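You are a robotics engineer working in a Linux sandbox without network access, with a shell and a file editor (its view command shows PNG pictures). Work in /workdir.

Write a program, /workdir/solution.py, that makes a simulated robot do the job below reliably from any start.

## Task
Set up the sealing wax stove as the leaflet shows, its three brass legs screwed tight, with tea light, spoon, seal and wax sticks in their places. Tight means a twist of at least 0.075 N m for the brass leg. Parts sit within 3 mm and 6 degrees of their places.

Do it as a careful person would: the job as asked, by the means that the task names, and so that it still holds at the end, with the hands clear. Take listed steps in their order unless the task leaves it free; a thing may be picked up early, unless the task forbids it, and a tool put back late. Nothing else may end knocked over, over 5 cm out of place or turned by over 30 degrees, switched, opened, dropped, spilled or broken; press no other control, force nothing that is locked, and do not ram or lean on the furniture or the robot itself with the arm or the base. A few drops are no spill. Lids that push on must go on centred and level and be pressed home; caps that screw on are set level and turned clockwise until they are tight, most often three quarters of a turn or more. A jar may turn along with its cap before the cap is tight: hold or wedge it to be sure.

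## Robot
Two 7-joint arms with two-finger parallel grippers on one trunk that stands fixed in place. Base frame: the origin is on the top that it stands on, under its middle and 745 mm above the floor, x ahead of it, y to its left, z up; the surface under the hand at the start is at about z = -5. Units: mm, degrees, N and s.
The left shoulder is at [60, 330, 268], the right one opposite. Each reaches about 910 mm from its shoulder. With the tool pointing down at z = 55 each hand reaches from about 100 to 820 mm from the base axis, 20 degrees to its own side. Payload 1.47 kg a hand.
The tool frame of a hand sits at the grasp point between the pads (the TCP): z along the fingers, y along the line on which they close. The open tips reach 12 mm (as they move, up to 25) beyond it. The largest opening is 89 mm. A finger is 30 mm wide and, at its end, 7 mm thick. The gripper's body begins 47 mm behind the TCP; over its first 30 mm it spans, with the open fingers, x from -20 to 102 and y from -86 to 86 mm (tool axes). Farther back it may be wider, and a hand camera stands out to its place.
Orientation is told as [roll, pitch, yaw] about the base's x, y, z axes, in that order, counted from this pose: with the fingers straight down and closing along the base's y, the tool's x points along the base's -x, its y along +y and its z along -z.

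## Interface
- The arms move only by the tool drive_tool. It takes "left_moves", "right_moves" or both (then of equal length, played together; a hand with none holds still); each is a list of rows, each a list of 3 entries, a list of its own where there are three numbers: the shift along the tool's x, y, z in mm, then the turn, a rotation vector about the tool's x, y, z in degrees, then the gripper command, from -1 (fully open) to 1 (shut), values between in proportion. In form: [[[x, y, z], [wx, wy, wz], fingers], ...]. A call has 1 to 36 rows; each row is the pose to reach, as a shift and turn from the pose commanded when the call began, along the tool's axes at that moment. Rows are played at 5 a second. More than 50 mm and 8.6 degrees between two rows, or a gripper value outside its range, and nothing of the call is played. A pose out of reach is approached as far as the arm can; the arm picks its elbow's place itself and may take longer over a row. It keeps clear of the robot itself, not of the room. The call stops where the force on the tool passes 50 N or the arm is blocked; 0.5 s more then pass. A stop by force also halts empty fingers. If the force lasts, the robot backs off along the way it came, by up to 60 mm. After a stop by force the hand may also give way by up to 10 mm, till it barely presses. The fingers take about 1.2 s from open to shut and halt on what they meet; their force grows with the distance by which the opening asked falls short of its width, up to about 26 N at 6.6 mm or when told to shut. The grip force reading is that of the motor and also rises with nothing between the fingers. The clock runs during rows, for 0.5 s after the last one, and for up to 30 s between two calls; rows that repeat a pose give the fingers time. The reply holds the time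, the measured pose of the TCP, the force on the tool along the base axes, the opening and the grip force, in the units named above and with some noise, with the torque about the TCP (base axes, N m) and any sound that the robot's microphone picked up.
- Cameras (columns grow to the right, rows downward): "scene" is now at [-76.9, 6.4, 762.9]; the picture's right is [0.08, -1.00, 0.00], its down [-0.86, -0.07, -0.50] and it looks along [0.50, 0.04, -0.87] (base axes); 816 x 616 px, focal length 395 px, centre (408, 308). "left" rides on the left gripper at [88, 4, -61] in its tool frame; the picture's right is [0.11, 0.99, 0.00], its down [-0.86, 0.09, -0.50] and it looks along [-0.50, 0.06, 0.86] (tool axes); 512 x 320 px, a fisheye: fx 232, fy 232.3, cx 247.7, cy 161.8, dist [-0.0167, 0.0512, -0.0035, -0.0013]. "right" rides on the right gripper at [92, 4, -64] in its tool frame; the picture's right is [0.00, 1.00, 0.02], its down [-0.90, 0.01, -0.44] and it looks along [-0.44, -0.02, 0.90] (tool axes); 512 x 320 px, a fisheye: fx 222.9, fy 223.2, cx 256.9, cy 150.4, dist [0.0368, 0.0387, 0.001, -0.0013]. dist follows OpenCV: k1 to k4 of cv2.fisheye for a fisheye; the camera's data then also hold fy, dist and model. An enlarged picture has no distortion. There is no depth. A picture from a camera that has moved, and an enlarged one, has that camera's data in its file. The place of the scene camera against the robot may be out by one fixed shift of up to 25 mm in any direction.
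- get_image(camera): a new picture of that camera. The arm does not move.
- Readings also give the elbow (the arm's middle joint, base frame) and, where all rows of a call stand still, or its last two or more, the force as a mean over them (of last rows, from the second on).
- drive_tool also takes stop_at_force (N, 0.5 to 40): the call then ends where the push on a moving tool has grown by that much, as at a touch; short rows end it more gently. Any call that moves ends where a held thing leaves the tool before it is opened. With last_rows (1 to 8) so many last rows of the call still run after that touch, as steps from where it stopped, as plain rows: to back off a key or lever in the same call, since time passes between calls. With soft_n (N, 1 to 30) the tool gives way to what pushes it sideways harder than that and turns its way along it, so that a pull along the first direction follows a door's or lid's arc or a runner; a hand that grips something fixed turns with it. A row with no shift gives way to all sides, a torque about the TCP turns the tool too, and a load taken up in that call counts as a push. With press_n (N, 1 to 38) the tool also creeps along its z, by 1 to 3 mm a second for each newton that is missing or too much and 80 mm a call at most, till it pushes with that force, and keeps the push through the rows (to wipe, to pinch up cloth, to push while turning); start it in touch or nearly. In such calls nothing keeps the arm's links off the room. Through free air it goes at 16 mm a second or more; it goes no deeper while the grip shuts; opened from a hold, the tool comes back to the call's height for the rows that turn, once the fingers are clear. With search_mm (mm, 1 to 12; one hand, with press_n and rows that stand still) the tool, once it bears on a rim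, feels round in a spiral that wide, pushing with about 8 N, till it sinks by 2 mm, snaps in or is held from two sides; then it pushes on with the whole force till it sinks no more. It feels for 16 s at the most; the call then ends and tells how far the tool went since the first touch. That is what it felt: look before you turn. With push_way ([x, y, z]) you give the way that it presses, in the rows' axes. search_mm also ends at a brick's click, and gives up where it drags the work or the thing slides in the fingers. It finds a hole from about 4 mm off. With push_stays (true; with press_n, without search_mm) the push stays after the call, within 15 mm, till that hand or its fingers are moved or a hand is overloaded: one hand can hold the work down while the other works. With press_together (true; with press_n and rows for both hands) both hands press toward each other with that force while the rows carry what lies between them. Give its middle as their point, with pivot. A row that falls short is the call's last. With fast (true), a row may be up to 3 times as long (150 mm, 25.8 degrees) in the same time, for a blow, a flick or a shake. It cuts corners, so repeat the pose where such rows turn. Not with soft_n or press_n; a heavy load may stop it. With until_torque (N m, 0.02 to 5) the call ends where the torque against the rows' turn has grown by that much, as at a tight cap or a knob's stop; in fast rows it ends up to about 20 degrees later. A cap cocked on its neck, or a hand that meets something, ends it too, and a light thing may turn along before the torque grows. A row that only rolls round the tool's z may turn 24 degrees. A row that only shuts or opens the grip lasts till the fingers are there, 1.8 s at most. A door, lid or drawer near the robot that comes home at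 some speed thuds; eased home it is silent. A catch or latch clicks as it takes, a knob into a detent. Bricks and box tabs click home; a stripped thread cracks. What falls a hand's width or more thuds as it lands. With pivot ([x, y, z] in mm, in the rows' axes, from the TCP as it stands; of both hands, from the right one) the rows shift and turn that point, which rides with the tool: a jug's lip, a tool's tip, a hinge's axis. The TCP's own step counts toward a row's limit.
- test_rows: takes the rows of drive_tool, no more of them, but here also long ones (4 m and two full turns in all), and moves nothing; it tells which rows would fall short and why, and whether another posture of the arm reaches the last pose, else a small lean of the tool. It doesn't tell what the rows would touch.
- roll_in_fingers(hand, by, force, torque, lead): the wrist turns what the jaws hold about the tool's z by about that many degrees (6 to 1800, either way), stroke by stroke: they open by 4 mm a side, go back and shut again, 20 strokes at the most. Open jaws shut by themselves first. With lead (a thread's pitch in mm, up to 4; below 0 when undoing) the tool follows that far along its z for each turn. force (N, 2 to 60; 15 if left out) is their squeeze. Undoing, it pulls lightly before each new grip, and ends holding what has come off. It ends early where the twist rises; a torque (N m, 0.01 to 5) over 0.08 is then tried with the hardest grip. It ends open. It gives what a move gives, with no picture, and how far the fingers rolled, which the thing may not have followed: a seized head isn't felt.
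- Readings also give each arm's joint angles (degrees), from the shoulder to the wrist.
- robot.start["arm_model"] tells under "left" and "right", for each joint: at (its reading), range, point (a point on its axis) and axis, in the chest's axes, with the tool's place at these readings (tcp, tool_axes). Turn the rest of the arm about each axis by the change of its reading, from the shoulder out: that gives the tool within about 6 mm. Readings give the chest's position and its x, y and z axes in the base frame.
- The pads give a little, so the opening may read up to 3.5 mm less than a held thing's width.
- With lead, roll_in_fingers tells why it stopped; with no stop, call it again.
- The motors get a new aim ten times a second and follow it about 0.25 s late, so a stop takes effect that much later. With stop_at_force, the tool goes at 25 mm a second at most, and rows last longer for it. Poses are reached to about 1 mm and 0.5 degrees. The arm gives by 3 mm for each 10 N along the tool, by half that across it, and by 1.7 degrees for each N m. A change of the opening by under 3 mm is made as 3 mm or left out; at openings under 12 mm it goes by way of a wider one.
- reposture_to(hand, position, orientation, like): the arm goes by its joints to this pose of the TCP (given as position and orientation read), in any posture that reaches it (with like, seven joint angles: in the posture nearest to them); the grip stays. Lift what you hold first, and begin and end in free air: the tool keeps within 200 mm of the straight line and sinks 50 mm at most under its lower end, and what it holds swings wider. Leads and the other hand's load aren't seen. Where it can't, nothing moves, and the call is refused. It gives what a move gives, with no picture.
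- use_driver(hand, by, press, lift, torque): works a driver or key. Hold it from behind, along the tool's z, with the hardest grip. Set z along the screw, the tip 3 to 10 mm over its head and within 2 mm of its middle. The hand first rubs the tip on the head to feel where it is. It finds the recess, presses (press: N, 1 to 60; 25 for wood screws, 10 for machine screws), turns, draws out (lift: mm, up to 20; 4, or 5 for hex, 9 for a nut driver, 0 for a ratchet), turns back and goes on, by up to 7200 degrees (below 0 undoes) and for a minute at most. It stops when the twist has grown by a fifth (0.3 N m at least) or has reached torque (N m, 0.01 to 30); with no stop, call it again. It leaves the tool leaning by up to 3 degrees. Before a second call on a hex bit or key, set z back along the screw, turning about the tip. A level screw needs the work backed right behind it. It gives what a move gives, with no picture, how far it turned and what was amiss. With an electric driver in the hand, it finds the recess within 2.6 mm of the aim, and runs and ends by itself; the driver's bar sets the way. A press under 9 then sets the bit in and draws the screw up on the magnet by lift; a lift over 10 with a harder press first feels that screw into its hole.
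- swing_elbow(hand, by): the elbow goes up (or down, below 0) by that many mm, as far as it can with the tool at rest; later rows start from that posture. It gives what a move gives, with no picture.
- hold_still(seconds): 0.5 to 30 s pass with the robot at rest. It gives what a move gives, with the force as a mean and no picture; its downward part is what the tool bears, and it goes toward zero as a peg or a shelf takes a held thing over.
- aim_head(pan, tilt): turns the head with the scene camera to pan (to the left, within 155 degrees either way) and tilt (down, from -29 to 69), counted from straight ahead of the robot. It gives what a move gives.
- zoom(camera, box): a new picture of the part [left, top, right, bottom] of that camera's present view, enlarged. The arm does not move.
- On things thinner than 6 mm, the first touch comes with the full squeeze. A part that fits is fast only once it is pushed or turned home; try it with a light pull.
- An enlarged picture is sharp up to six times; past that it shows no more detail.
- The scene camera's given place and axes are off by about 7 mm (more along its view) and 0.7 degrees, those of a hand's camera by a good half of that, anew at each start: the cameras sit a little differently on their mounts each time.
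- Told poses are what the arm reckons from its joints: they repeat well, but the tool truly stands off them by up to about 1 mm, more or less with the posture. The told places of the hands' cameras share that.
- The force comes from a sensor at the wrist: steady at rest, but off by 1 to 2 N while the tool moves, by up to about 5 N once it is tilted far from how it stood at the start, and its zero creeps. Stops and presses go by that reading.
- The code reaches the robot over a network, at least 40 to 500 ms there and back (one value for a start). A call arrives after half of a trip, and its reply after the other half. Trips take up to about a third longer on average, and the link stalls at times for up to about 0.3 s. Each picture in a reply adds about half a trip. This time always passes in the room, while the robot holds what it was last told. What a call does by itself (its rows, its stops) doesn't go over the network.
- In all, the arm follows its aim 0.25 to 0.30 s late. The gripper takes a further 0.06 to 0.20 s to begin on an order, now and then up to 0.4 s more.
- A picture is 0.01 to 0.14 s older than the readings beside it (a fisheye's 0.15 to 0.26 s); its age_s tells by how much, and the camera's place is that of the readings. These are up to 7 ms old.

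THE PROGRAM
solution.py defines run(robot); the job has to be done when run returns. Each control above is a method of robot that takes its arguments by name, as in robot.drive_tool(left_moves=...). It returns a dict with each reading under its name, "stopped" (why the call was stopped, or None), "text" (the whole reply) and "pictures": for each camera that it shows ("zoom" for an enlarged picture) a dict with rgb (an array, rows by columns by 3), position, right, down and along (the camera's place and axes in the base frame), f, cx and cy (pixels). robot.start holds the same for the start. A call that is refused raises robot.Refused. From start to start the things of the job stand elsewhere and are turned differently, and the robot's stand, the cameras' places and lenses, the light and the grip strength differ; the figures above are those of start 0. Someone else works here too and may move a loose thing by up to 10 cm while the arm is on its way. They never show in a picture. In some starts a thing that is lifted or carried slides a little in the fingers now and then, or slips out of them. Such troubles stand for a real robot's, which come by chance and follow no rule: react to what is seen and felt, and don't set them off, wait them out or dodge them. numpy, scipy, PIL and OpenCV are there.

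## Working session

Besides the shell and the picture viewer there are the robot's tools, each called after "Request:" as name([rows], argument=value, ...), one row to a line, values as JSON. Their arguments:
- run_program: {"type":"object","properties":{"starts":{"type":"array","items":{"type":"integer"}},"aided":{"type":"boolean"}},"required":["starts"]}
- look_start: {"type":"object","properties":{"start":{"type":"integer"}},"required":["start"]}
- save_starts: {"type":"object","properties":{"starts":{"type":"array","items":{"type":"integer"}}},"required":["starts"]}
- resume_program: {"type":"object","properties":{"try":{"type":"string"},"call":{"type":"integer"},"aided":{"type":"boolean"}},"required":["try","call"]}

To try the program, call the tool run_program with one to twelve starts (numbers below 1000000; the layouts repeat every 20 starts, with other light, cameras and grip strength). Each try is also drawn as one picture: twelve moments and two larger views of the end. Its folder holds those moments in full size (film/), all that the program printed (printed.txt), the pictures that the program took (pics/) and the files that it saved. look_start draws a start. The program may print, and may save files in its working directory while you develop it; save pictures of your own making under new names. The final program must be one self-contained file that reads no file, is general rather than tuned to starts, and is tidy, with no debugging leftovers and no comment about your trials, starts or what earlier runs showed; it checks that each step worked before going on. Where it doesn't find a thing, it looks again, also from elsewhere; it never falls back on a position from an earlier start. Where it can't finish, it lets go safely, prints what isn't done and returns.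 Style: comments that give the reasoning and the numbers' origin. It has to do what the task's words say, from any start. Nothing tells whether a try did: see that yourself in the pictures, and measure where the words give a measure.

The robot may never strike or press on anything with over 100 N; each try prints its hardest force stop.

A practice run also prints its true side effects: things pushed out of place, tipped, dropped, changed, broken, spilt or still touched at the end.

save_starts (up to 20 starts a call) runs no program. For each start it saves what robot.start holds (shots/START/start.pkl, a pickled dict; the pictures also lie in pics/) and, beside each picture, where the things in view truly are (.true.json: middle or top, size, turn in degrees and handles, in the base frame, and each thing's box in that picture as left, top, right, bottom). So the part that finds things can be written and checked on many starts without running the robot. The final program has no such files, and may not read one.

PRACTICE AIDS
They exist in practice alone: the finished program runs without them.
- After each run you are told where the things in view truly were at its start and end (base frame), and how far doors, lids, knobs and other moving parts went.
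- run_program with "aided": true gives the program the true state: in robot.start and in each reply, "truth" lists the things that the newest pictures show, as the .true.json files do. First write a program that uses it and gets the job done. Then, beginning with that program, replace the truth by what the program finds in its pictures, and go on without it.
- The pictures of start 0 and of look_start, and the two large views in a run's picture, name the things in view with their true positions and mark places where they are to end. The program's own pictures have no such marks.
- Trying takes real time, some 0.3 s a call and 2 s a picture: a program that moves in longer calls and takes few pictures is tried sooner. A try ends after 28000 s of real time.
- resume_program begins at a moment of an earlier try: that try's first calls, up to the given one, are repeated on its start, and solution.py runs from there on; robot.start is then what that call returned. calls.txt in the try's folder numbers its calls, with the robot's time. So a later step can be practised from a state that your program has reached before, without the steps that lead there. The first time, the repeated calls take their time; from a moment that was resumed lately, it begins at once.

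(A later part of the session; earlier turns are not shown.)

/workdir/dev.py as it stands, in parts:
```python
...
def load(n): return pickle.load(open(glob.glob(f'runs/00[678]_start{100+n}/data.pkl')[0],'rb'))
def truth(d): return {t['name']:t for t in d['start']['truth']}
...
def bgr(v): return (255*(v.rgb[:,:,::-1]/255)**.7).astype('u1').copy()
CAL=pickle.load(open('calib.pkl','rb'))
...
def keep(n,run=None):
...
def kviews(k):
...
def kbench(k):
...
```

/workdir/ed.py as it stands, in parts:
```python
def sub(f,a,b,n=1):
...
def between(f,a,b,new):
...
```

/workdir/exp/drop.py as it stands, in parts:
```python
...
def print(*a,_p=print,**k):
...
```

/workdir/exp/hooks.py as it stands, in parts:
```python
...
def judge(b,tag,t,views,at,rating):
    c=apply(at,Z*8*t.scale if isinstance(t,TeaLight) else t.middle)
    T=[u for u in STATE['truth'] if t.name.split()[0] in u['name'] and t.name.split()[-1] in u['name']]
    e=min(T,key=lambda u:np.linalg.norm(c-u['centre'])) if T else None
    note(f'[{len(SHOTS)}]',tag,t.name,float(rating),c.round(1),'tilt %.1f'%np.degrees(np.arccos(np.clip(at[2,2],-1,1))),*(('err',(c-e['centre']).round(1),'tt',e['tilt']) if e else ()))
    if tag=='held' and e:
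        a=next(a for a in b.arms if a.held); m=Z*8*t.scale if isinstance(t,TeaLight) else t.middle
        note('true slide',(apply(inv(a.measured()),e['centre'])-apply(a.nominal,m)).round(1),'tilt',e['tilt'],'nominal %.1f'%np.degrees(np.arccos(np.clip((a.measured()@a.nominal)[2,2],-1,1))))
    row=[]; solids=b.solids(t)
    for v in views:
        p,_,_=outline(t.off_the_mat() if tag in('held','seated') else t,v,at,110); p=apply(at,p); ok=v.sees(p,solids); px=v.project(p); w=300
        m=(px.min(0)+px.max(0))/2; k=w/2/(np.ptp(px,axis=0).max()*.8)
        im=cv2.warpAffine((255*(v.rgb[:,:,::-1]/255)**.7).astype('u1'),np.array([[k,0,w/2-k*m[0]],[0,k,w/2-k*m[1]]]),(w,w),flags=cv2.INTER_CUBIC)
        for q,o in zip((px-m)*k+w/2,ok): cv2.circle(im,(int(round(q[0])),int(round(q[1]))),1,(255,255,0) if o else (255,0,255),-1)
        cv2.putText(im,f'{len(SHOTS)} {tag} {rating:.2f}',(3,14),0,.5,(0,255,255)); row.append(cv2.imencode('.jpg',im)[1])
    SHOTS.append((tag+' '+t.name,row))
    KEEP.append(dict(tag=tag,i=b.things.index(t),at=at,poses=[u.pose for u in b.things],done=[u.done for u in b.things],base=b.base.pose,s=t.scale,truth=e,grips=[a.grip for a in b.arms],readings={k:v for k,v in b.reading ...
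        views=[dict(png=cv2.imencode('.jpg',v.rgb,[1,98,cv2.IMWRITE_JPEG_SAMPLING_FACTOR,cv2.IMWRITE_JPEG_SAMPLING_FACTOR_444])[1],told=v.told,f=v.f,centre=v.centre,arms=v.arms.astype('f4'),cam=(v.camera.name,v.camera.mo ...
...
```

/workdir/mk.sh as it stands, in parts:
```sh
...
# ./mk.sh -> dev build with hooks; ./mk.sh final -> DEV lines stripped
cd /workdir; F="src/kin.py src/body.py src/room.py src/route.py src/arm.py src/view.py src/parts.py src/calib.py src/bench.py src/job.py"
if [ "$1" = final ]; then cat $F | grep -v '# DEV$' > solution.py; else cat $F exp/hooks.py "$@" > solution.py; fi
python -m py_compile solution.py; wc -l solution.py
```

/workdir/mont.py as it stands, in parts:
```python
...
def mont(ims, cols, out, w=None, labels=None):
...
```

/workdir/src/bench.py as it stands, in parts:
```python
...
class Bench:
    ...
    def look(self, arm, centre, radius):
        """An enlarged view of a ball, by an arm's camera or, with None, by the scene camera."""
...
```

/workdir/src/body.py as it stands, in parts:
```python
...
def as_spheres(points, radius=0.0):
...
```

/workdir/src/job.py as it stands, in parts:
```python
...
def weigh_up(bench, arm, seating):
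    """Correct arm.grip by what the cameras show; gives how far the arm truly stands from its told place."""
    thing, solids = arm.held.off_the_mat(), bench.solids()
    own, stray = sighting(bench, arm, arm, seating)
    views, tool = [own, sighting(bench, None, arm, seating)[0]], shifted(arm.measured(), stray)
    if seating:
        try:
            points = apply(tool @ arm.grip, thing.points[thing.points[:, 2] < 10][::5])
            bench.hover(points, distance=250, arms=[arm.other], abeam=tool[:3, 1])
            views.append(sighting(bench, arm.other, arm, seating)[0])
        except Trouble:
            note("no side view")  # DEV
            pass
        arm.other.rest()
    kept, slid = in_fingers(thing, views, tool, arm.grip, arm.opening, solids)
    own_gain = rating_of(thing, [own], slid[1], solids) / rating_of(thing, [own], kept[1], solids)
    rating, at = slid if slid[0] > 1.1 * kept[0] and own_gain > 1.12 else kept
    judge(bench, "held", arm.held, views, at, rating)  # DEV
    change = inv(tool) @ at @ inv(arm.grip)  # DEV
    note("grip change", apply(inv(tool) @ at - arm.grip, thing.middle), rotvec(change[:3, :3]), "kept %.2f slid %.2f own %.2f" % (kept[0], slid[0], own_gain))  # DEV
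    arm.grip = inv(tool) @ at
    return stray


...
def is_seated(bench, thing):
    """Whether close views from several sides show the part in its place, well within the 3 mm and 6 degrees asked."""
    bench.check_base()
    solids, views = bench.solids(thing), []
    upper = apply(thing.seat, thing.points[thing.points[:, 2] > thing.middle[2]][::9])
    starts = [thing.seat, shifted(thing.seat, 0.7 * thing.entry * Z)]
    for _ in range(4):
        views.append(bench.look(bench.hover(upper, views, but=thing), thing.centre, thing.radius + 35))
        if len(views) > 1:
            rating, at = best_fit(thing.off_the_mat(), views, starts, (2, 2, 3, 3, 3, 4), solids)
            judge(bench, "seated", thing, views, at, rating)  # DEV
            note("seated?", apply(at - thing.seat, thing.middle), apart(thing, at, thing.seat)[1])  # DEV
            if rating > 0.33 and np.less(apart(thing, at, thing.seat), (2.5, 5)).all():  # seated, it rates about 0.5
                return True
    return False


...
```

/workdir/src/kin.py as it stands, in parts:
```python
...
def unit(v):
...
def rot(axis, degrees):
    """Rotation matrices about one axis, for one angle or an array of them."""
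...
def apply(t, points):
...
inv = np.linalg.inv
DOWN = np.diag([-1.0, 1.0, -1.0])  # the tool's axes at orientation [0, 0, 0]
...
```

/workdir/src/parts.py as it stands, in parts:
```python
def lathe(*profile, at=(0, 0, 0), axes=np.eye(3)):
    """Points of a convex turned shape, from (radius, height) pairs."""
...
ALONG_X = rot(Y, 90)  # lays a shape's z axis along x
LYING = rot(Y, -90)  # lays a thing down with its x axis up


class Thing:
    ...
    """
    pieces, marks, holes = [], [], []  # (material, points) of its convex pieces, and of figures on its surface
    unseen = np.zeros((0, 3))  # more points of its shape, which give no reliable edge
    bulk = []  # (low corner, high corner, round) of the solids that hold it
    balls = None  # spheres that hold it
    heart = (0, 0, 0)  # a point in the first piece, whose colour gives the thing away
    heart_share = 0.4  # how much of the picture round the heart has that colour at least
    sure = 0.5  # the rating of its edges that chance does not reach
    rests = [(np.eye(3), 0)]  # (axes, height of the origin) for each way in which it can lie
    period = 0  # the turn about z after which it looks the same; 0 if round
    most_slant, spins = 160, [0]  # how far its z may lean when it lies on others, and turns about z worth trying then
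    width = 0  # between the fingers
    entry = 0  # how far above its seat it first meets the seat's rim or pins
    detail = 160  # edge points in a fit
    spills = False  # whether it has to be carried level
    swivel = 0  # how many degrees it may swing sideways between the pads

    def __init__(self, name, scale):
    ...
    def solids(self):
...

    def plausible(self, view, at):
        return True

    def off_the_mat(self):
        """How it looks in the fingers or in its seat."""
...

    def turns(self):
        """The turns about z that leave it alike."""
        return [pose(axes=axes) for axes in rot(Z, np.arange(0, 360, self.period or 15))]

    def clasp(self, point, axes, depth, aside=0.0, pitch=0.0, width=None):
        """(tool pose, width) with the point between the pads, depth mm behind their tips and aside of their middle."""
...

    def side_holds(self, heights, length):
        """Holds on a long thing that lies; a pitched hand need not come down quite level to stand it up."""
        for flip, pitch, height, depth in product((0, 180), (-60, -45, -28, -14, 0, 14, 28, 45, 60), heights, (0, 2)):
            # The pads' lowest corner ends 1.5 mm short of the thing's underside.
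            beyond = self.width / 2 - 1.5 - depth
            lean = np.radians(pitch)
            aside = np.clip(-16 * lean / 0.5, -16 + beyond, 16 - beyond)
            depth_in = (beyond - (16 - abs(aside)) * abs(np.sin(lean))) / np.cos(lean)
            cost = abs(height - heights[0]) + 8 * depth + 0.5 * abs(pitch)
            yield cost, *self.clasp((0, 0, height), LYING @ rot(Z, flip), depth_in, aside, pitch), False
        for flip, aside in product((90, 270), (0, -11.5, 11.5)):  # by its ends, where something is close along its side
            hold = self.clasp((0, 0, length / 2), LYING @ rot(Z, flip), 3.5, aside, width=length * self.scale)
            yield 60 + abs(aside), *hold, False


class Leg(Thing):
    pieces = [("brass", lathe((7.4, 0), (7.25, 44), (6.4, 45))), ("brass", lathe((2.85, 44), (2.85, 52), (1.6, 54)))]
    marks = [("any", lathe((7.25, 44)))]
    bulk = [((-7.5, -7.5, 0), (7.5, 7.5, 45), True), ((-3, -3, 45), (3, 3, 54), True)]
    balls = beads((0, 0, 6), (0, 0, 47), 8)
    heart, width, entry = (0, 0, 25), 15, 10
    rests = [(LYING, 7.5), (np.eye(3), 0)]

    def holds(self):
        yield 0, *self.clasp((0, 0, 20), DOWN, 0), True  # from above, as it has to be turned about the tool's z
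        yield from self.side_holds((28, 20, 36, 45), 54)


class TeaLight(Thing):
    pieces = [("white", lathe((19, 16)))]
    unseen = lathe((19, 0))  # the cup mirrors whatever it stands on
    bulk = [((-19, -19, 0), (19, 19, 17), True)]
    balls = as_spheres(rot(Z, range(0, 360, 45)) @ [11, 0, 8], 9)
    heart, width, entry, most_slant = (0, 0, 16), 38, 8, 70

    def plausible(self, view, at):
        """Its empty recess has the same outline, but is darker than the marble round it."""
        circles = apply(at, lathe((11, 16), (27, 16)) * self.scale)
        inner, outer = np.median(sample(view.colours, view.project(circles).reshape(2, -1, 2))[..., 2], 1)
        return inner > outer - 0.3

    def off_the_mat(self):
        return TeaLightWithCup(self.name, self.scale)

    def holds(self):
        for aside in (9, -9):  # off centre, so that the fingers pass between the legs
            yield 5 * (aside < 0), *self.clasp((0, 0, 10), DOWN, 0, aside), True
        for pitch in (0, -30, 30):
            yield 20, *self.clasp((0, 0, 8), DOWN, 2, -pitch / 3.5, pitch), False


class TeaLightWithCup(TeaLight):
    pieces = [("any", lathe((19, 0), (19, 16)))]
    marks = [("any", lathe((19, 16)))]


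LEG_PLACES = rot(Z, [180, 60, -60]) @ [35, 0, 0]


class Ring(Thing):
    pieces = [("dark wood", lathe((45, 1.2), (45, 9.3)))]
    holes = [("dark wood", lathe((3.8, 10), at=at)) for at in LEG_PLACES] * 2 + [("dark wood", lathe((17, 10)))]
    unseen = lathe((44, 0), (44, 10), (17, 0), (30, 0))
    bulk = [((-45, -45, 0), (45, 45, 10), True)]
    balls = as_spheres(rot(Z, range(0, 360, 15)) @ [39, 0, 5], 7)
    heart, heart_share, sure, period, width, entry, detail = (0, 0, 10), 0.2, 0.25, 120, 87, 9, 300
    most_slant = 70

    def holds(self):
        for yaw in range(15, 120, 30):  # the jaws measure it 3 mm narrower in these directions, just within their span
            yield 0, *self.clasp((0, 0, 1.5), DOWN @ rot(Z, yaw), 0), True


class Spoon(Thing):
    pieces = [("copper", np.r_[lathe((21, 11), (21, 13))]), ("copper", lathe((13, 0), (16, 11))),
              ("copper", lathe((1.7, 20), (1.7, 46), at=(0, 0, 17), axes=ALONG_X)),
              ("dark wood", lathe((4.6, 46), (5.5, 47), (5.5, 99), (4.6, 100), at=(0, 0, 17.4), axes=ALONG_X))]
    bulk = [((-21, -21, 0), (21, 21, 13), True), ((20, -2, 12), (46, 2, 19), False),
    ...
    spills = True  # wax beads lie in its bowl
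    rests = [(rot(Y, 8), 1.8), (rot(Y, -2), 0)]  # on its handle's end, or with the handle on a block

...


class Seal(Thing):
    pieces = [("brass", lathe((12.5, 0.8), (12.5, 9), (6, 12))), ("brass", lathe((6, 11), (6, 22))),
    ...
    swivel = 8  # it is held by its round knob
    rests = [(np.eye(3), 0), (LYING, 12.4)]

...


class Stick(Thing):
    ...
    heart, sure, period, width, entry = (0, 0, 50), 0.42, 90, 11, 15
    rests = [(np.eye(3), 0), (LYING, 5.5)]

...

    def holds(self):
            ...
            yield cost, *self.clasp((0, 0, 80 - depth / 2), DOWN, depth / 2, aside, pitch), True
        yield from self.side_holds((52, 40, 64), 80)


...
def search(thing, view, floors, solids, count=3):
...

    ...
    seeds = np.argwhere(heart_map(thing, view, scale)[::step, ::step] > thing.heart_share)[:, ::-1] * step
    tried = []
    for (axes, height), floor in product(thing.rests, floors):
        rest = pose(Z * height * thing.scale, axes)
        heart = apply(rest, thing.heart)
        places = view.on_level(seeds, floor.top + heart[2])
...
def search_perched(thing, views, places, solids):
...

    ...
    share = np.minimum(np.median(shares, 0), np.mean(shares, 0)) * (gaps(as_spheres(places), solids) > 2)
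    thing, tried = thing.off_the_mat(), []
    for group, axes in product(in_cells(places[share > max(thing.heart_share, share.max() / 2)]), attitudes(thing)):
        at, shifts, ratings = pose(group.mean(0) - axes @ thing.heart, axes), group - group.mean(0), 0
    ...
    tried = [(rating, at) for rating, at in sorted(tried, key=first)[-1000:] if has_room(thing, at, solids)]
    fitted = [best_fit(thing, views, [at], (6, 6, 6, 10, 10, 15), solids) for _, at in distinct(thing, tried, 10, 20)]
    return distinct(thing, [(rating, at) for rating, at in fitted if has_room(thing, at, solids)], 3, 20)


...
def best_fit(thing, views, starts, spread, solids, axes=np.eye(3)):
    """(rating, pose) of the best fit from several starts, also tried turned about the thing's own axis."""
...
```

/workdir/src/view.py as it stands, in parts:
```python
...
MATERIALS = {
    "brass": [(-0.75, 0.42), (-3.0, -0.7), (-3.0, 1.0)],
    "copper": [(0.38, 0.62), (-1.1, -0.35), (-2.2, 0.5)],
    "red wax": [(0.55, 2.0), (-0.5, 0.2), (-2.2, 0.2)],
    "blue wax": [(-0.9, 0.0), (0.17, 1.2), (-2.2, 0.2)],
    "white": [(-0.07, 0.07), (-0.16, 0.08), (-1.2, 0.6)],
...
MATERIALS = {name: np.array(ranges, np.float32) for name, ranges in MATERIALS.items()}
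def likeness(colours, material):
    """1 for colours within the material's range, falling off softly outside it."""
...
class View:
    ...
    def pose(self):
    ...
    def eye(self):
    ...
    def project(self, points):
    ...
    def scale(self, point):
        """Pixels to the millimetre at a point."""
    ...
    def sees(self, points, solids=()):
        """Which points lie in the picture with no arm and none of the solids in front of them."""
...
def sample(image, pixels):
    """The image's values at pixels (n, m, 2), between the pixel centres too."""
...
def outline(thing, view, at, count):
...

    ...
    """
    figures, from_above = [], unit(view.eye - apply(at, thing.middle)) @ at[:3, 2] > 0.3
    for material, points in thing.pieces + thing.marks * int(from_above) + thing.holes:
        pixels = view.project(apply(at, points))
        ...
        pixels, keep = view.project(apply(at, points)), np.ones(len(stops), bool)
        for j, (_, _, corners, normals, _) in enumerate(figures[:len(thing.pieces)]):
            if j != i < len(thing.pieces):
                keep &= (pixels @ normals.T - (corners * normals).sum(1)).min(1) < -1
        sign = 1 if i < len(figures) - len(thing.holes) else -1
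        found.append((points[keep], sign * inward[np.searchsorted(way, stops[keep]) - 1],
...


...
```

View /workdir/pics/m.png

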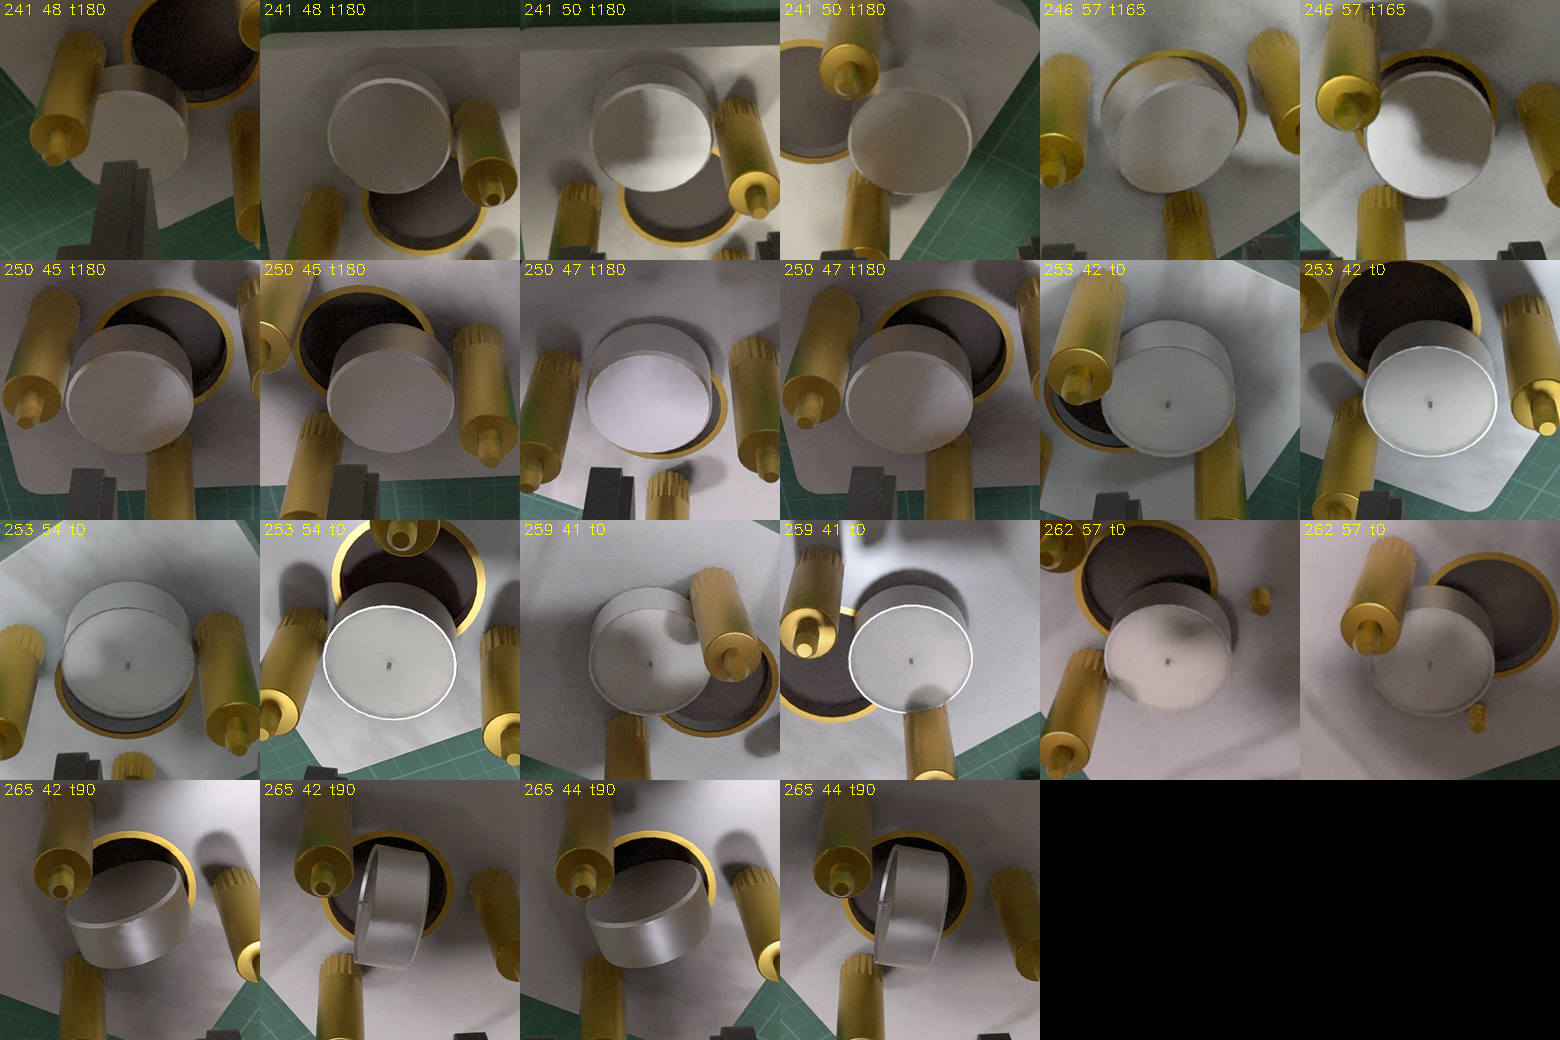

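```bash
cd /workdir && cat > y2.py <<'E'
from dev import *
D=[]
for d in sorted(glob.glob('runs/019_start*')+glob.glob('runs/020_start*')+glob.glob('runs/026_start*')):
    try: K=pickle.load(open(d+'/keep.pkl','rb'))
    except Exception as e: continue
    D+=[dict(k,run=d[5:],j=j) for j,k in enumerate(K) if k['i']==3 and k['tag'] in('locate','perched','seated','near') and k['truth']]
pickle.dump(D,open('tea.pkl','wb')); print(len(D))
E
python y2.py; cat > y3.py <<'E'
from dev import *
D=pickle.load(open('tea.pkl','rb')); R={0:[],1:[]}
for k in D:
    b,t=kbench(k); at=k['at']; T=k['truth']
    if np.linalg.norm(apply(at,Z*8*t.scale)-T['centre'])>3.5 or 30<T['tilt']<150: continue
    for v in kviews(k):
        g=np.mgrid[-12:12.1:.5,-12:12.1:.5,16:17].reshape(3,-1).T*t.scale
        P=apply(at,g); 
        if not v.sees(apply(at,lathe((5,16))[::10]*t.scale),b.solids(t)).all(): continue
        C=sample(v.colours,v.project(P).reshape(49,49,2)); L=C[...,2]
        w=(cv2.morphologyEx(L,cv2.MORPH_CLOSE,np.ones((9,9)))-L)[17:32,17:32].max()
        R[T['tilt']>90].append((round(float(w),3),k['run'],k['j'],k['tag']))
for f in R: R[f].sort(); print(f,len(R[f]),R[f][:6],R[f][-6:],np.percentile([r[0] for r in R[f]],[5,50,95]))
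E
python y3.py
```

```text
259
0 315 [(0.028, '026_start256', 66, 'locate'), (0.162, '020_start229', 41, 'locate'), (0.229, '026_start262', 52, 'perched'), (0.233, '026_start262', 58, 'perched'), (0.247, '026_start262', 58, 'perched'), (0.255, '026_start262', 70, 'perched')] [(0.839, '020_start237', 39, 'seated'), (0.86, '026_start256', 52, 'locate'), (0.886, '020_start224', 41, 'locate'), (0.949, '026_start260', 44, 'near'), (1.032, '026_start260', 46, 'seated'), (1.051, '026_start262', 36, 'near')] [0.3  0.53 0.79]
1 119 [(0.004, '026_start250', 58, 'perched'), (0.005, '026_start250', 58, 'perched'), (0.006, '026_start250', 46, 'perched'), (0.007, '026_start246', 72, 'perched'), (0.007, '026_start250', 48, 'perched'), (0.007, '026_start250', 56, 'perched')] [(0.071, '026_start241', 64, 'locate'), (0.074, '026_start241', 48, 'locate'), (0.075, '026_start250', 59, 'locate'), (0.091, '026_start246', 75, 'locate'), (0.14, '026_start246', 63, 'locate'), (0.142, '026_start246', 57, 'locate')] [0.01 0.04 0.07]
```

```bash
cd /workdir; cat > y1.py <<'E'
from dev import *
ims=[]
for n,idx in eval(sys.argv[1]):
    K=keep(n)
    for i in idx:
        k=K[i]; V=kviews(k); c=np.array(k['truth']['centre'])
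        for v in V[:2]:
            m=v.project(c); w=300; kk=w/2/(float(sys.argv[2])*v.scale(c))
            im=cv2.warpAffine(bgr(v),np.array([[kk,0,w/2-kk*m[0]],[0,kk,w/2-kk*m[1]]]),(w,w),flags=cv2.INTER_CUBIC)
            cv2.putText(im,f"{n} {i} t{k['truth']['tilt']}",(3,14),0,.5,(0,255,255)); ims.append(im)
        print(n,i,apply(inv(k['base']),c)/k['s'],k['truth']['tilt'],(inv(k['base'])@k['at'])[:3,:3].round(2).tolist())
mont(ims,4,'pics/m.png',300)
E
grep -n "no hand" runs/026_start262/log.txt | head -3 | cut -c1-100; grep "locate brass" runs/026_start262/log.txt | tail -4 | cut -c1-120; python y1.py "((250,(73,)),(271,(54,)),(265,(82,)),(243,(53,)),(253,(104,)),(262,(45,)))" 75
```

```text
310:#342 TROUBLE no hand can bring the brass leg to its seat
413:#452 TROUBLE no hand can bring the brass leg to its seat
422:#464 TROUBLE no hand can bring the brass leg to its seat
#452 [45] locate brass leg 0.77 [504.3 131.2   6.8] tilt 91.6 err [0.3 0.2 0.8] tt 90
#464 [46] locate brass leg 0.79 [504.1 130.4   7.4] tilt 88.0 err [ 0.1 -0.6  1.4] tt 90
#475 [47] locate brass leg 0.79 [504.3 130.8   6.7] tilt 89.6 err [ 0.3 -0.2  0.7] tt 90
#484 [48] locate brass leg 0.78 [504.1 130.5   7.3] tilt 88.1 err [ 0.1 -0.5  1.3] tt 90
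250 73 [ -4.31  83.16 -12.25] 173 [[1.0, -0.0, -0.01], [0.0, 1.0, 0.08], [0.01, -0.08, 1.0]]
271 54 [-14.12 -83.94 -12.17] 173 [[0.92, -0.39, 0.1], [0.39, 0.8, -0.46], [0.1, 0.46, 0.88]]
265 82 [ 30.29 -32.45   7.63] 39 [[0.96, -0.04, 0.27], [0.2, 0.8, -0.57], [-0.19, 0.6, 0.78]]
243 53 [-48.05  35.41  41.99] 63 [[-0.59, 0.67, -0.45], [-0.66, -0.08, 0.75], [0.47, 0.74, 0.49]]
253 104 [44.38 49.59  5.74] 90 [[-0.0, -0.01, -1.0], [-0.12, 0.99, -0.01], [0.99, 0.12, -0.0]]
262 45 [-128.18  195.44  -27.11] 90 [[-0.03, -0.02, -1.0], [0.03, 1.0, -0.02], [1.0, -0.03, -0.03]]
```

View /workdir/pics/m.png

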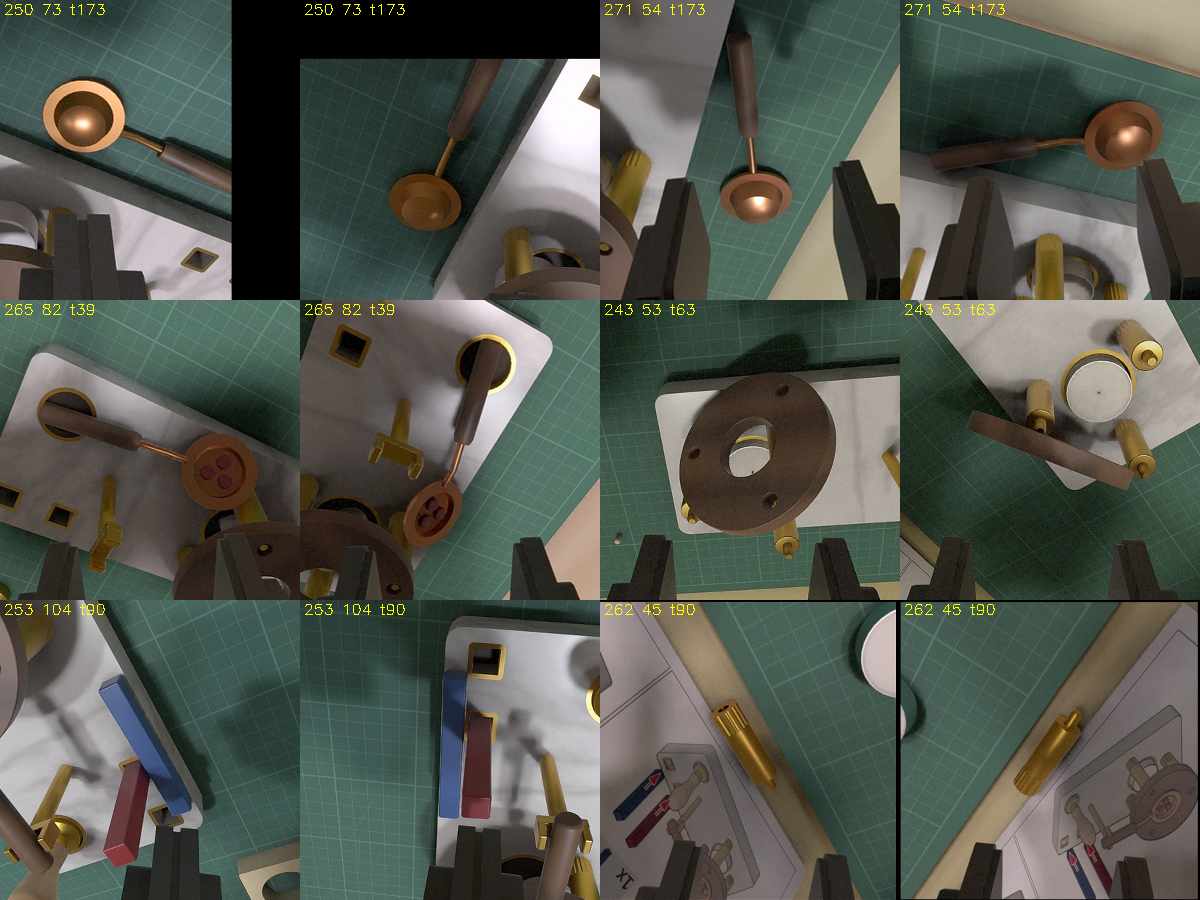

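```bash
cd /workdir && cat sim.py; cat > y4.py <<'E'
from dev import *
for n in range(20):
    T=truth(load(n)); c=CAL[n]
    if n==0: print([(k,v['size']) for k,v in T.items()])
    L=[v for k,v in T.items() if 'leaf' in k or 'instruc' in k][0]; B=[v for k,v in T.items() if 'board' in k][0]
    F=pose(B['centre'],c['F'][:3,:3]); p=apply(inv(F),L['centre'])
    print(n,round(c['s'],3),p,'front',round(p[1]-L['size'][1]/2,1),'gap',round(p[1]-L['size'][1]/2-160*c['s'],1),L['size'],L.get('yaw',L.get('turn'))-B.get('yaw',B.get('turn')))
E
python y4.py
```

```text
"""kinematic dry run: python sim.py layouts | drops N"""
import dev
from dev import *
from multiprocessing import Pool
FITS=[(e[2],e[5],e[0]) for e in pickle.load(open('pics/fits.pkl','rb'))]
if not os.path.exists('starts.pkl'):
    S={}
    for n in range(20):
        st=load(n)['start']; S[n]={k:v for k,v in st.items()}
    pickle.dump(S,open('starts.pkl','wb'))
STARTS=pickle.load(open('starts.pkl','rb'))
class Fake:
    class Refused(Exception): pass
    def __init__(s,n):
        s.start=STARTS[n]; s.ch={h:Chain(s.start,h) for h in('left','right')}; s.q={h:np.array(s.start[h+'_joint angles']) for h in s.ch}; s.w={h:88.7 for h in s.ch}; s.n=0; s.top=0; s.minroom=99; s.rng=np.random.default_rng(n)
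    def reply(s,text=''):
        s.n+=1; r=dict(stopped=None,text=text)
        for h in s.ch:
            T=s.ch[h].forward(s.q[h]); r.update({h+'_position':T[:3,3],h+'_orientation':orientation_of(T[:3,:3]),h+'_joint angles':s.q[h].copy(),h+'_grip_width':s.w[h]})
        return r
    def watch(s,h,Q):
        a=[a for a in s.b.arms if a.hand==h][0]; Q=np.array(Q)
        if a.held: s.top=max(s.top,(s.ch[h].forward(Q)@a.grip)[:,2,3].max())
        if s.n>12: s.minroom=min(s.minroom,gaps(arm_spheres(s.ch[h],Q,1),s.b.solids()).min())
    def reposture_to(s,hand,position,orientation,like):
        if s.rng.random()<.1: raise s.Refused('no way')
        T=pose(position,axes_of(orientation)); q=s.ik(hand,np.array(like),T); s.watch(hand,np.linspace(s.q[hand],q,8)); s.q[hand]=q; return s.reply()
    def ik(s,h,q,T):
        c=s.ch[h]
        for _ in range(4):
            M=c.links(q); t=M[-1]@c.tool; ax=np.array([m[:3,:3]@a for m,a in zip(M,c.axis)]); arms=t[:3,3]-[apply(m,p) for m,p in zip(M,c.point)]
            J=np.c_[np.radians(np.cross(ax,arms)),ax].T; e=np.r_[(T-t)[:3,3],rotvec(T[:3,:3]@t[:3,:3].T)]
            if np.abs(e).max()<.02: break
            d=J.T@np.linalg.solve(J@J.T+1e-3*np.eye(6),e); bad=(q+d>c.high)|(q+d<c.low)
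            if bad.any(): J=J*~bad; d=J.T@np.linalg.solve(J@J.T+1e-3*np.eye(6),e)
            q=np.clip(q+d,c.low,c.high)
        return q
    def drive_tool(s,**kw):
        h='left' if 'left_moves' in kw else 'right'; rows=kw[h+'_moves']; T0=s.ch[h].forward(s.q[h]); Q=[]; last=T0
        assert len(rows)<=36
        for sh,rv,g in rows:
            T=T0@pose(sh,from_rotvec(rv))
            assert np.linalg.norm((T-last)[:3,3])<50 and np.linalg.norm(rotvec(T[:3,:3]@last[:3,:3].T))<8.6,'long row'
            last=T; s.q[h]=s.ik(h,s.q[h],T); Q.append(s.q[h])
        s.watch(h,Q); w=np.interp(-g,-np.array(COMMANDS),OPENINGS); s.w[h]=max(w,s.block.get(h,0))
        return s.reply('out of reach' if np.linalg.norm((s.ch[h].forward(s.q[h])-T)[:3,3])>1 else '')
    def hold_still(s,seconds): return s.reply()
def bench_for(n):
    r=Fake(n); r.block={}; b=Bench(r); r.b=b; c=CAL[n]; b.lay_out(c['F'],c['s']); b.things=unpack(b.base)
    tags=['bra']*3+['tea','woo','mel','sea','red','blu']; F=[(t,at) for t,at,e in FITS if t.split()[0]==str(n) and e<8]
    for t,g in zip(b.things,tags):
        for i,(u,at) in enumerate(F):
            if u.split()[1]==g and all(o.pose is None or np.linalg.norm((o.pose-at)[:3,3])>6 for o in b.things): t.pose=at; break
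        else: t.pose=pose([3000,0,0]); t.done=True
    b.locate=lambda t:[b.hover(carried(t.pose,t.spheres())[:,:3],but=t)]; b.check_others=lambda t:None; b.check_base=lambda:None
    return r,b
LOG=[]
_pick=dev.pick
def fpick(bench,thing,q,arm,way,grip,width,opening):
    bench.robot.block={arm.hand:width-.5}; bench.robot.top=0; LOG.append('%s%s'%(thing.name.split()[-1][:3] if 'wax' not in thing.name else thing.name[:3],arm.hand[0].upper())+'%d'%np.degrees(np.arccos(min(1,-way[2][2,2])))); _pick(bench,thing,q,arm,way,grip,width,opening)
def fweigh(bench,arm,seating):
    LOG[-1]+='>%d'%np.degrees(np.arccos(min(1,-arm.aim[2,2])))+'@%d'%bench.robot.top+('' if (arm.aim@arm.grip)[2,2]>.9 else 'lie'); return np.zeros(3)
def fscrew(arm,leg): leg.done=True
def fnote(*a):
    if a[0] in('TROUBLE','replan'): LOG.append('!'+(str(a[1]) if a[0]=='TROUBLE' else 'replan'))
dev.pick=fpick; dev.weigh_up=fweigh; dev.last_look=lambda *a:np.zeros(3); dev.is_seated=lambda *a:True; dev.screw=fscrew; dev.note=fnote; dev.print=lambda *a:None
def layout(n):
    t0=time.time(); r,b=bench_for(n); LOG.clear(); b.rest(); T=b.things; miss=[t.name for t in T if t.done]
    try:
        for g in (T[:3],T[3:4],T[4:5],T[5:6],T[6:7],T[7:]): dev.seat_all(b,g)
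    except Trouble as e: LOG.append('GAVE UP %s'%e)
    return '%d %.0fs n%d room%.0f %s %s'%(n,time.time()-t0,r.n,r.minroom,miss or '',' '.join(l for l in LOG if not re.match(r'\w+[LR][01]>0@1[0-3]\d$',l)))
def drop(k):
    t0=time.time(); rng=np.random.default_rng(k); n=k%20; r,b=bench_for(n); LOG.clear(); T=b.things; i=[0,1,2,2,6,7,8,3,4,5][k//20%10]
    for t in T[:i]: t.pose=t.seat; t.done=True
    t=T[i]; t.done=False; home=t.centre if t.centre[0]<999 else t.seat[:3,3]; t.pose=None; b.rest()
    for _ in range(9999):
        axes,h=min(t.rests,key=lambda r:r[0][2,2]); p=home+rng.random()**2*(t.seat[:3,3]-home)+np.r_[rng.normal(0,60 if i<3 else 30,2),0]
        at=pose([p[0],p[1],0],rot(Z,rng.uniform(0,360)))@pose(Z*h*t.scale-axes@t.middle*[1,1,0],axes); L=levels(apply(at,t.points),b.floors)
        at=shifted(at,Z*L.max())
        if np.ptp(L)<1 and 0<gaps(np.r_[np.c_[apply(at,t.points),0*t.points[:,0]],carried(at,t.spheres())*[1,1,1,.68]],[s for s in b.solids() if s not in b.floors or s.top>L.max()+1]).min()<(3 if k>=1000 else 99): break
    t.pose=at; c=t.centre
    try: dev.seat_all(b,[t])
    except Trouble as e: LOG.append('GAVE UP')
    return '%d %.0fs room%.0f %s %s'%(k,time.time()-t0,r.minroom,apply(inv(b.base.pose),c).round(),' '.join(LOG)[:200])
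if __name__=='__main__':
    f=dict(layouts=layout,drops=drop)[sys.argv[1]]
    for l in Pool(2).imap(f,eval(sys.argv[2])): print(l,flush=True)
[('red wax stick', [11.0, 11.0, 79.0]), ('blue wax stick', [11.0, 11.0, 79.0]), ('tea light', [38.0, 38.0, 16.0]), ('wooden stove ring', [89.0, 89.0, 10.0]), ('melting spoon', [120.0, 42.0, 23.0]), ('seal stamp', [25.0, 25.0, 77.0]), ('brass leg', [15.0, 15.0, 54.0]), ('marble stove base', [208.0, 109.0, 85.0]), ('green project board', [655.0, 318.0, 26.0]), ('leaflet', [420.0, 193.0, 265.0])]
0 0.993 [  0.46 269.46 120.  ] front 173.0 gap 14.1 [420.0, 193.0, 265.0] 0.0
1 0.931 [ -0.52 274.41 121.  ] front 177.9 gap 28.9 [420.0, 193.0, 265.0] -1.0
2 0.947 [ -0.5  270.05 120.  ] front 173.5 gap 22.1 [420.0, 193.0, 265.0] 0.0
3 0.942 [-25.16 268.29 120.  ] front 171.8 gap 21.0 [420.0, 193.0, 265.0] -1.0
4 0.929 [ -1.59 270.06 120.  ] front 173.6 gap 24.9 [420.0, 193.0, 265.0] 0.0
5 0.927 [ -6.9  262.14 120.  ] front 165.6 gap 17.3 [420.0, 193.0, 265.0] 0.0
6 0.98 [ -1.5  269.25 120.  ] front 172.8 gap 15.9 [420.0, 193.0, 265.0] 0.0
7 0.946 [  8.94 277.86 121.  ] front 181.4 gap 30.0 [420.0, 193.0, 265.0] -1.0
8 0.944 [ 14.47 276.21 120.  ] front 179.7 gap 28.7 [420.0, 193.0, 265.0] 1.0
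9 0.985 [ -4.71 274.71 120.  ] front 178.2 gap 20.7 [420.0, 193.0, 265.0] 2.0
10 0.954 [  8.28 270.35 120.  ] front 173.8 gap 21.3 [420.0, 193.0, 265.0] -1.0
11 0.968 [ -0.83 269.36 120.  ] front 172.9 gap 18.0 [420.0, 193.0, 265.0] 0.0
12 0.973 [  0.27 271.05 120.  ] front 174.5 gap 18.8 [420.0, 193.0, 265.0] -1.0
13 1.005 [  0.42 269.01 120.  ] front 172.5 gap 11.7 [420.0, 193.0, 265.0] 0.0
14 0.969 [ -0.08 270.07 120.  ] front 173.6 gap 18.5 [420.0, 193.0, 265.0] 0.0
15 0.96 [ 12.97 277.05 121.  ] front 180.6 gap 27.0 [420.0, 193.0, 265.0] 0.0
16 0.978 [ -0.22 269.46 120.  ] front 173.0 gap 16.4 [420.0, 193.0, 265.0] 0.0
17 0.931 [ 39.34 275.83 120.  ] front 179.3 gap 30.3 [420.0, 193.0, 265.0] 0.0
18 0.967 [ 19.18 271.15 120.  ] front 174.6 gap 19.9 [420.0, 193.0, 265.0] -1.0
19 0.928 [-74.47 269.32 120.  ] front 172.8 gap 24.3 [420.0, 193.0, 265.0] -1.0
```

```bash
cd /workdir && mkdir -p old/src026 && cp src/*.py old/src026/ && cat ed.py && cat > e.py <<'E'
from ed import *
P='src/parts.py'
sub('src/view.py','''    figures, from_above = [], unit(view.eye - apply(at, thing.middle)) @ at[:3, 2] > 0.3
    for material, points in thing.pieces + thing.marks * int(from_above) + thing.holes:''','''    figures, (pieces, marks, holes) = [], thing.figures(view, at)
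    for material, points in pieces + marks + holes:''')
sub('src/view.py','figures[:len(thing.pieces)]','figures[:len(pieces)]')
sub('src/view.py','j != i < len(thing.pieces)','j != i < len(pieces)')
sub('src/view.py','len(figures) - len(thing.holes)','len(figures) - len(holes)')
sub(P,'''    rests = [(np.eye(3), 0)]  # (axes, height of the origin) for each way in which it can lie
''','''    rests = [UPRIGHT]  # its axes in each way in which it is looked for on a floor
    stands = [UPRIGHT]  # its axes in each way in which it can be set down, from upright on
''')
sub(P,'''LYING = rot(Y, -90)  # lays a thing down with its x axis up
''','''UPRIGHT, LYING, OVERTURNED = rot(Y, [0, -90, 180])  # lying, a thing has its x axis up
''')
between(P,'''    def plausible(self, view, at):
        return True
''','''    def turns(self):''','''    def resting(self, axes):
        """Its pose with these axes on a floor at the origin."""
        return pose(-Z * (self.points @ axes[2]).min(), axes)

    def facing(self, view, at):
        """From 1 where the view shows it from its top to -1 from its underside."""
        return unit(view.eye - apply(at, self.middle)) @ at[:3, 2]

    def figures(self, view, at):
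        """The pieces, marks and holes that show in the view."""
        return self.pieces, self.marks * int(self.facing(view, at) > 0.3), self.holes

    def plausible(self, view, at):
        """Whether an outline that fits one view is worth a closer look."""
        return True

    def verified(self, views, at, solids):
        """For an outline that fits close views, the pose the right way up, or None if it belongs to something else."""
        return at

''')
between(P,'''    def side_holds(self, heights, length):''','''class Leg(Thing):''','''    def pinch(self, point, axes, beyond, pitch):
        """A clasp in which the pads' lowest corner ends only so far beyond the point, as a floor lies close below."""
        lean = np.radians(pitch)
        aside = np.clip(-32 * lean, beyond - 16, 16 - beyond)
        return self.clasp(point, axes, (beyond - (16 - abs(aside)) * abs(np.sin(lean))) / np.cos(lean), aside, pitch)

    def side_holds(self, heights, length):
        """Holds on a long thing that lies; a pitched hand need not come down quite level to stand it up."""
        for flip, pitch, height, short in product((0, 180), (-60, -45, -28, -14, 0, 14, 28, 45, 60), heights, (0, 2)):
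            hold = self.pinch((0, 0, height), LYING @ rot(Z, flip), self.width / 2 - 1.5 - short, pitch)
            yield abs(height - heights[0]) + 8 * short + 0.5 * abs(pitch), *hold, False
        # By its ends, with the pads' corners, where something is close along its side.
        for flip, side, pitch in product((90, 270), (0, -1, 1), (0, 20, 38, 55)):
            hold = self.clasp((0, 0, length / 2), LYING @ rot(Z, flip), 3.5, 11.5 * side, -pitch * side,
                              length * self.scale)
            if side or not pitch:
                yield 60 + 11 * abs(side) + 0.3 * pitch, *hold, False


''')
sub(P,"    rests = [(LYING, 7.5), (np.eye(3), 0)]","    rests = stands = [UPRIGHT, LYING]")
sub(P,"    rests = [(np.eye(3), 0), (LYING, 12.4)]","    rests = stands = [UPRIGHT, LYING]")
sub(P,"    rests = [(np.eye(3), 0), (LYING, 5.5)]","    rests = stands = [UPRIGHT, LYING]")
sub(P,"self.side_holds((52, 40, 64), 80)","self.side_holds((52, 40, 64, 24, 74, 8), 80)")
between(P,'''class TeaLight(Thing):''','''LEG_PLACES =''','''class TeaLight(Thing):
    pieces = [("white", lathe((19, 0), (19, 16)))]
    bulk = [((-19, -19, 0), (19, 19, 17), True)]
    balls = as_spheres(rot(Z, range(0, 360, 45)) @ [11, 0, 8], 9)
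    heart, sure, width, entry, most_slant = (0, 0, 16), 0.42, 38, 8, 90
    stands = [UPRIGHT, LYING, OVERTURNED]  # near a floor, the hand can turn it by a quarter turn at a time

    def face(self, view, at, *radii):
        """Circles on the face that is turned to the view."""
        return lathe(*product(radii, [16 * (self.facing(view, at) > 0)])) * self.scale

    def figures(self, view, at):
        if abs(at[2, 2]) > 0.9 and apply(at, self.middle)[2] < self.seat[2, 3]:  # on the mat, which its cup mirrors
            return [("white", self.face(view, at, 19))], [], []
        return [("any", self.points)], [("any", self.face(view, at, 19))] * int(abs(self.facing(view, at)) > 0.3), []

    def plausible(self, view, at):
        """Its empty recess has the same outline, but is darker than the marble round it."""
        pixels = view.project(apply(at, self.face(view, at, 11, 27)))
        inner, outer = np.median(sample(view.colours, pixels.reshape(2, -1, 2))[..., 2], 1)
        return inner > outer - 0.3

    def verified(self, views, at, solids):
        """Both faces are plain white or tin; only the wick, a dark speck in the middle, tells the top."""
        white, wick = [], {}
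        for view in views:
            facing, points = self.facing(view, at), apply(at, self.face(view, at, 4, 10, 16))
            seen = view.sees(points, solids) & (abs(facing) > 0.3)
            white += list(likeness(sample(view.colours, view.project(points[None]))[0], MATERIALS["white"])[seen])
            if seen[:60].all():
                patch = points.mean(0) + np.mgrid[-8:8.1:0.5, -8:8.1:0.5].T @ at[:3, :2].T
                dark = cv2.morphologyEx(sample(view.colours, view.project(patch)), cv2.MORPH_BLACKHAT, np.ones((9, 9)))
                wick[facing > 0] = wick.get(facing > 0) or dark[8:-8, 8:-8, 2].max() > 0.19  # 0.5 as a rule; tin, 0.04
        if wick and np.mean(white) > 0.8 and apply(at, self.middle)[2] > self.floor_hint:
            top = wick.get(True, not wick.get(False))
            return at if top else at @ pose(2 * self.middle, OVERTURNED)
        return None

    def holds(self):
        for aside in (9, -9):  # off centre, so that the fingers pass between the legs
            yield 5 * (aside < 0), *self.clasp((0, 0, 10), DOWN, 0, aside), True
        for face, pitch in product((DOWN, UPRIGHT), (0, -30, 30, -50, 50, -62, 62)):
            yield 20 + 0.3 * abs(pitch), *self.pinch((0, 0, 8), face, 5, pitch), False
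        for aside in (9, -9):
            yield 25, *self.clasp((0, 0, 6), UPRIGHT, 0, aside), False
        for flip, pitch, aside in product((0, 180), (0, -30, 30, -50, 50, -62, 62), (0, -11, 11)):  # on its side
            yield 20 + 0.3 * abs(pitch), *self.clasp((0, 0, 9), LYING @ rot(Z, flip), 3, aside, pitch), False


''')
sub(P,'''    most_slant = 70

    def holds(self):
        for yaw in range(15, 120, 30):  # the jaws measure it 3 mm narrower in these directions, just within their span
            yield 0, *self.clasp((0, 0, 1.5), DOWN @ rot(Z, yaw), 0), True
''','''    most_slant = 84

    def holds(self):
        for yaw in range(15, 120, 30):  # the jaws measure it 3 mm narrower in these directions, just within their span
            yield 0, *self.clasp((0, 0, 1.5), DOWN @ rot(Z, yaw), 0), True
            for pitch in (-25, 25, -50, 50):  # where it leans steeply on something
                yield 30 + abs(pitch), *self.pinch((0, 0, 6), DOWN @ rot(Z, yaw), 4.5, pitch), False
''')
between(P,'''    rests = [(rot(Y, 8), 1.8)''','''class Seal(Thing):''','''    rests = rot(Y, [8, -2, 187])  # on its handle's end, with the handle on a block, or overturned
    stands = rot(Y, [8, -55, -68, 187])  # let go with the bowl down and the handle steeply up, it settles upright

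    def holds(self):
        for flip, x, pitch, depth in product((0, 180), (61, 56, 75, 88), (0, -8, 8, -25, 25), (4, 2.5)):
            cost = abs(x - 61) + abs(pitch) + 10 * (4 - depth)
            yield cost, *self.clasp((x, 0, 17.4), DOWN @ rot(Z, flip), depth, -pitch / 2.5, pitch), x < 70
        for yaw in (0, 30, -30, 180, 150, 210):  # by the flange, where something lies close along the handle
            yield 50, *self.clasp((0, 0, 12), DOWN @ rot(Z, yaw), 5, width=42 * self.scale), False
        for roll, flip, x, pitch in product((-35, 35, 180), (0, 180), (56, 70, 88), (0, -20, 20, -55, 55, -68, 68)):
            yield 50, *self.pinch((x, 0, 17.4), rot(X, roll) @ DOWN @ rot(Z, flip), 4, pitch), False


''')
sub(P,'''    for (axes, height), floor in product(thing.rests, floors):
        rest = pose(Z * height * thing.scale, axes)
''','''    for axes, floor in product(thing.rests, floors):
        rest = thing.resting(axes)
''')
sub(P,"    thing, tried = thing.off_the_mat(), []\n","    tried = []\n")
J='src/job.py'
sub(J,"arm.held.off_the_mat(), bench.solids()","arm.held, bench.solids()")
sub(J,"best_fit(thing.off_the_mat(), views","best_fit(thing, views")
sub('exp/hooks.py',"t.off_the_mat() if tag in('held','seated') else t","t")
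E
python e.py; grep -n "off_the_mat\|\.rests" src/*.py *.py exp/hooks.py| cut -c1-120
```

```text
def sub(f,a,b,n=1):
    f='src/'+f+'.py' if '.' not in f else f
    s=open(f).read(); assert s.count(a)>=1,(f,a); assert n==0 or s.count(a)==n,(f,a,s.count(a)); open(f,'w').write(s.replace(a,b))
def between(f,a,b,new):
    f='src/'+f+'.py' if '.' not in f else f
    s=open(f).read(); assert s.count(a)==1,(f,a,s.count(a)); i=s.index(a); j=s.index(b,i+1) if b else len(s); open(f,'w').write(s[:i]+new+s[j:])
src/job.py:56:    axes, height = max(thing.rests, key=lambda rest: (rest[0][2, 2] > 0.5) == upright)
src/parts.py:350:    for axes, floor in product(thing.rests, floors):
e.py:140:sub(P,'''    for (axes, height), floor in product(thing.rests, floors):
e.py:142:''','''    for axes, floor in product(thing.rests, floors):
e.py:145:sub(P,"    thing, tried = thing.off_the_mat(), []\n","    tried = []\n")
e.py:147:sub(J,"arm.held.off_the_mat(), bench.solids()","arm.held, bench.solids()")
e.py:148:sub(J,"best_fit(thing.off_the_mat(), views","best_fit(thing, views")
e.py:149:sub('exp/hooks.py',"t.off_the_mat() if tag in('held','seated') else t","t")
sim.py:78:        axes,h=min(t.rests,key=lambda r:r[0][2,2]); p=home+rng.random()**2*(t.seat[:3,3]-home)+np.r_[rng.norma
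solution.py:904:    def off_the_mat(self):
solution.py:963:    def off_the_mat(self):
solution.py:1132:    for (axes, height), floor in product(thing.rests, floors):
solution.py:1173:    thing, tried = thing.off_the_mat(), []
solution.py:1697:    axes, height = max(thing.rests, key=lambda rest: (rest[0][2, 2] > 0.5) == upright)
solution.py:1853:    thing, solids = arm.held.off_the_mat(), bench.solids()
solution.py:1996:            rating, at = best_fit(thing.off_the_mat(), views, starts, (2, 2, 3, 3, 3, 4), solids)
solution.py:2152:        p,_,_=outline(t.off_the_mat() if tag in('held','seated') else t,v,at,110); p=apply(at,p); ok=v.
w3.py:5:    o=a.other; t=t.off_the_mat()
```

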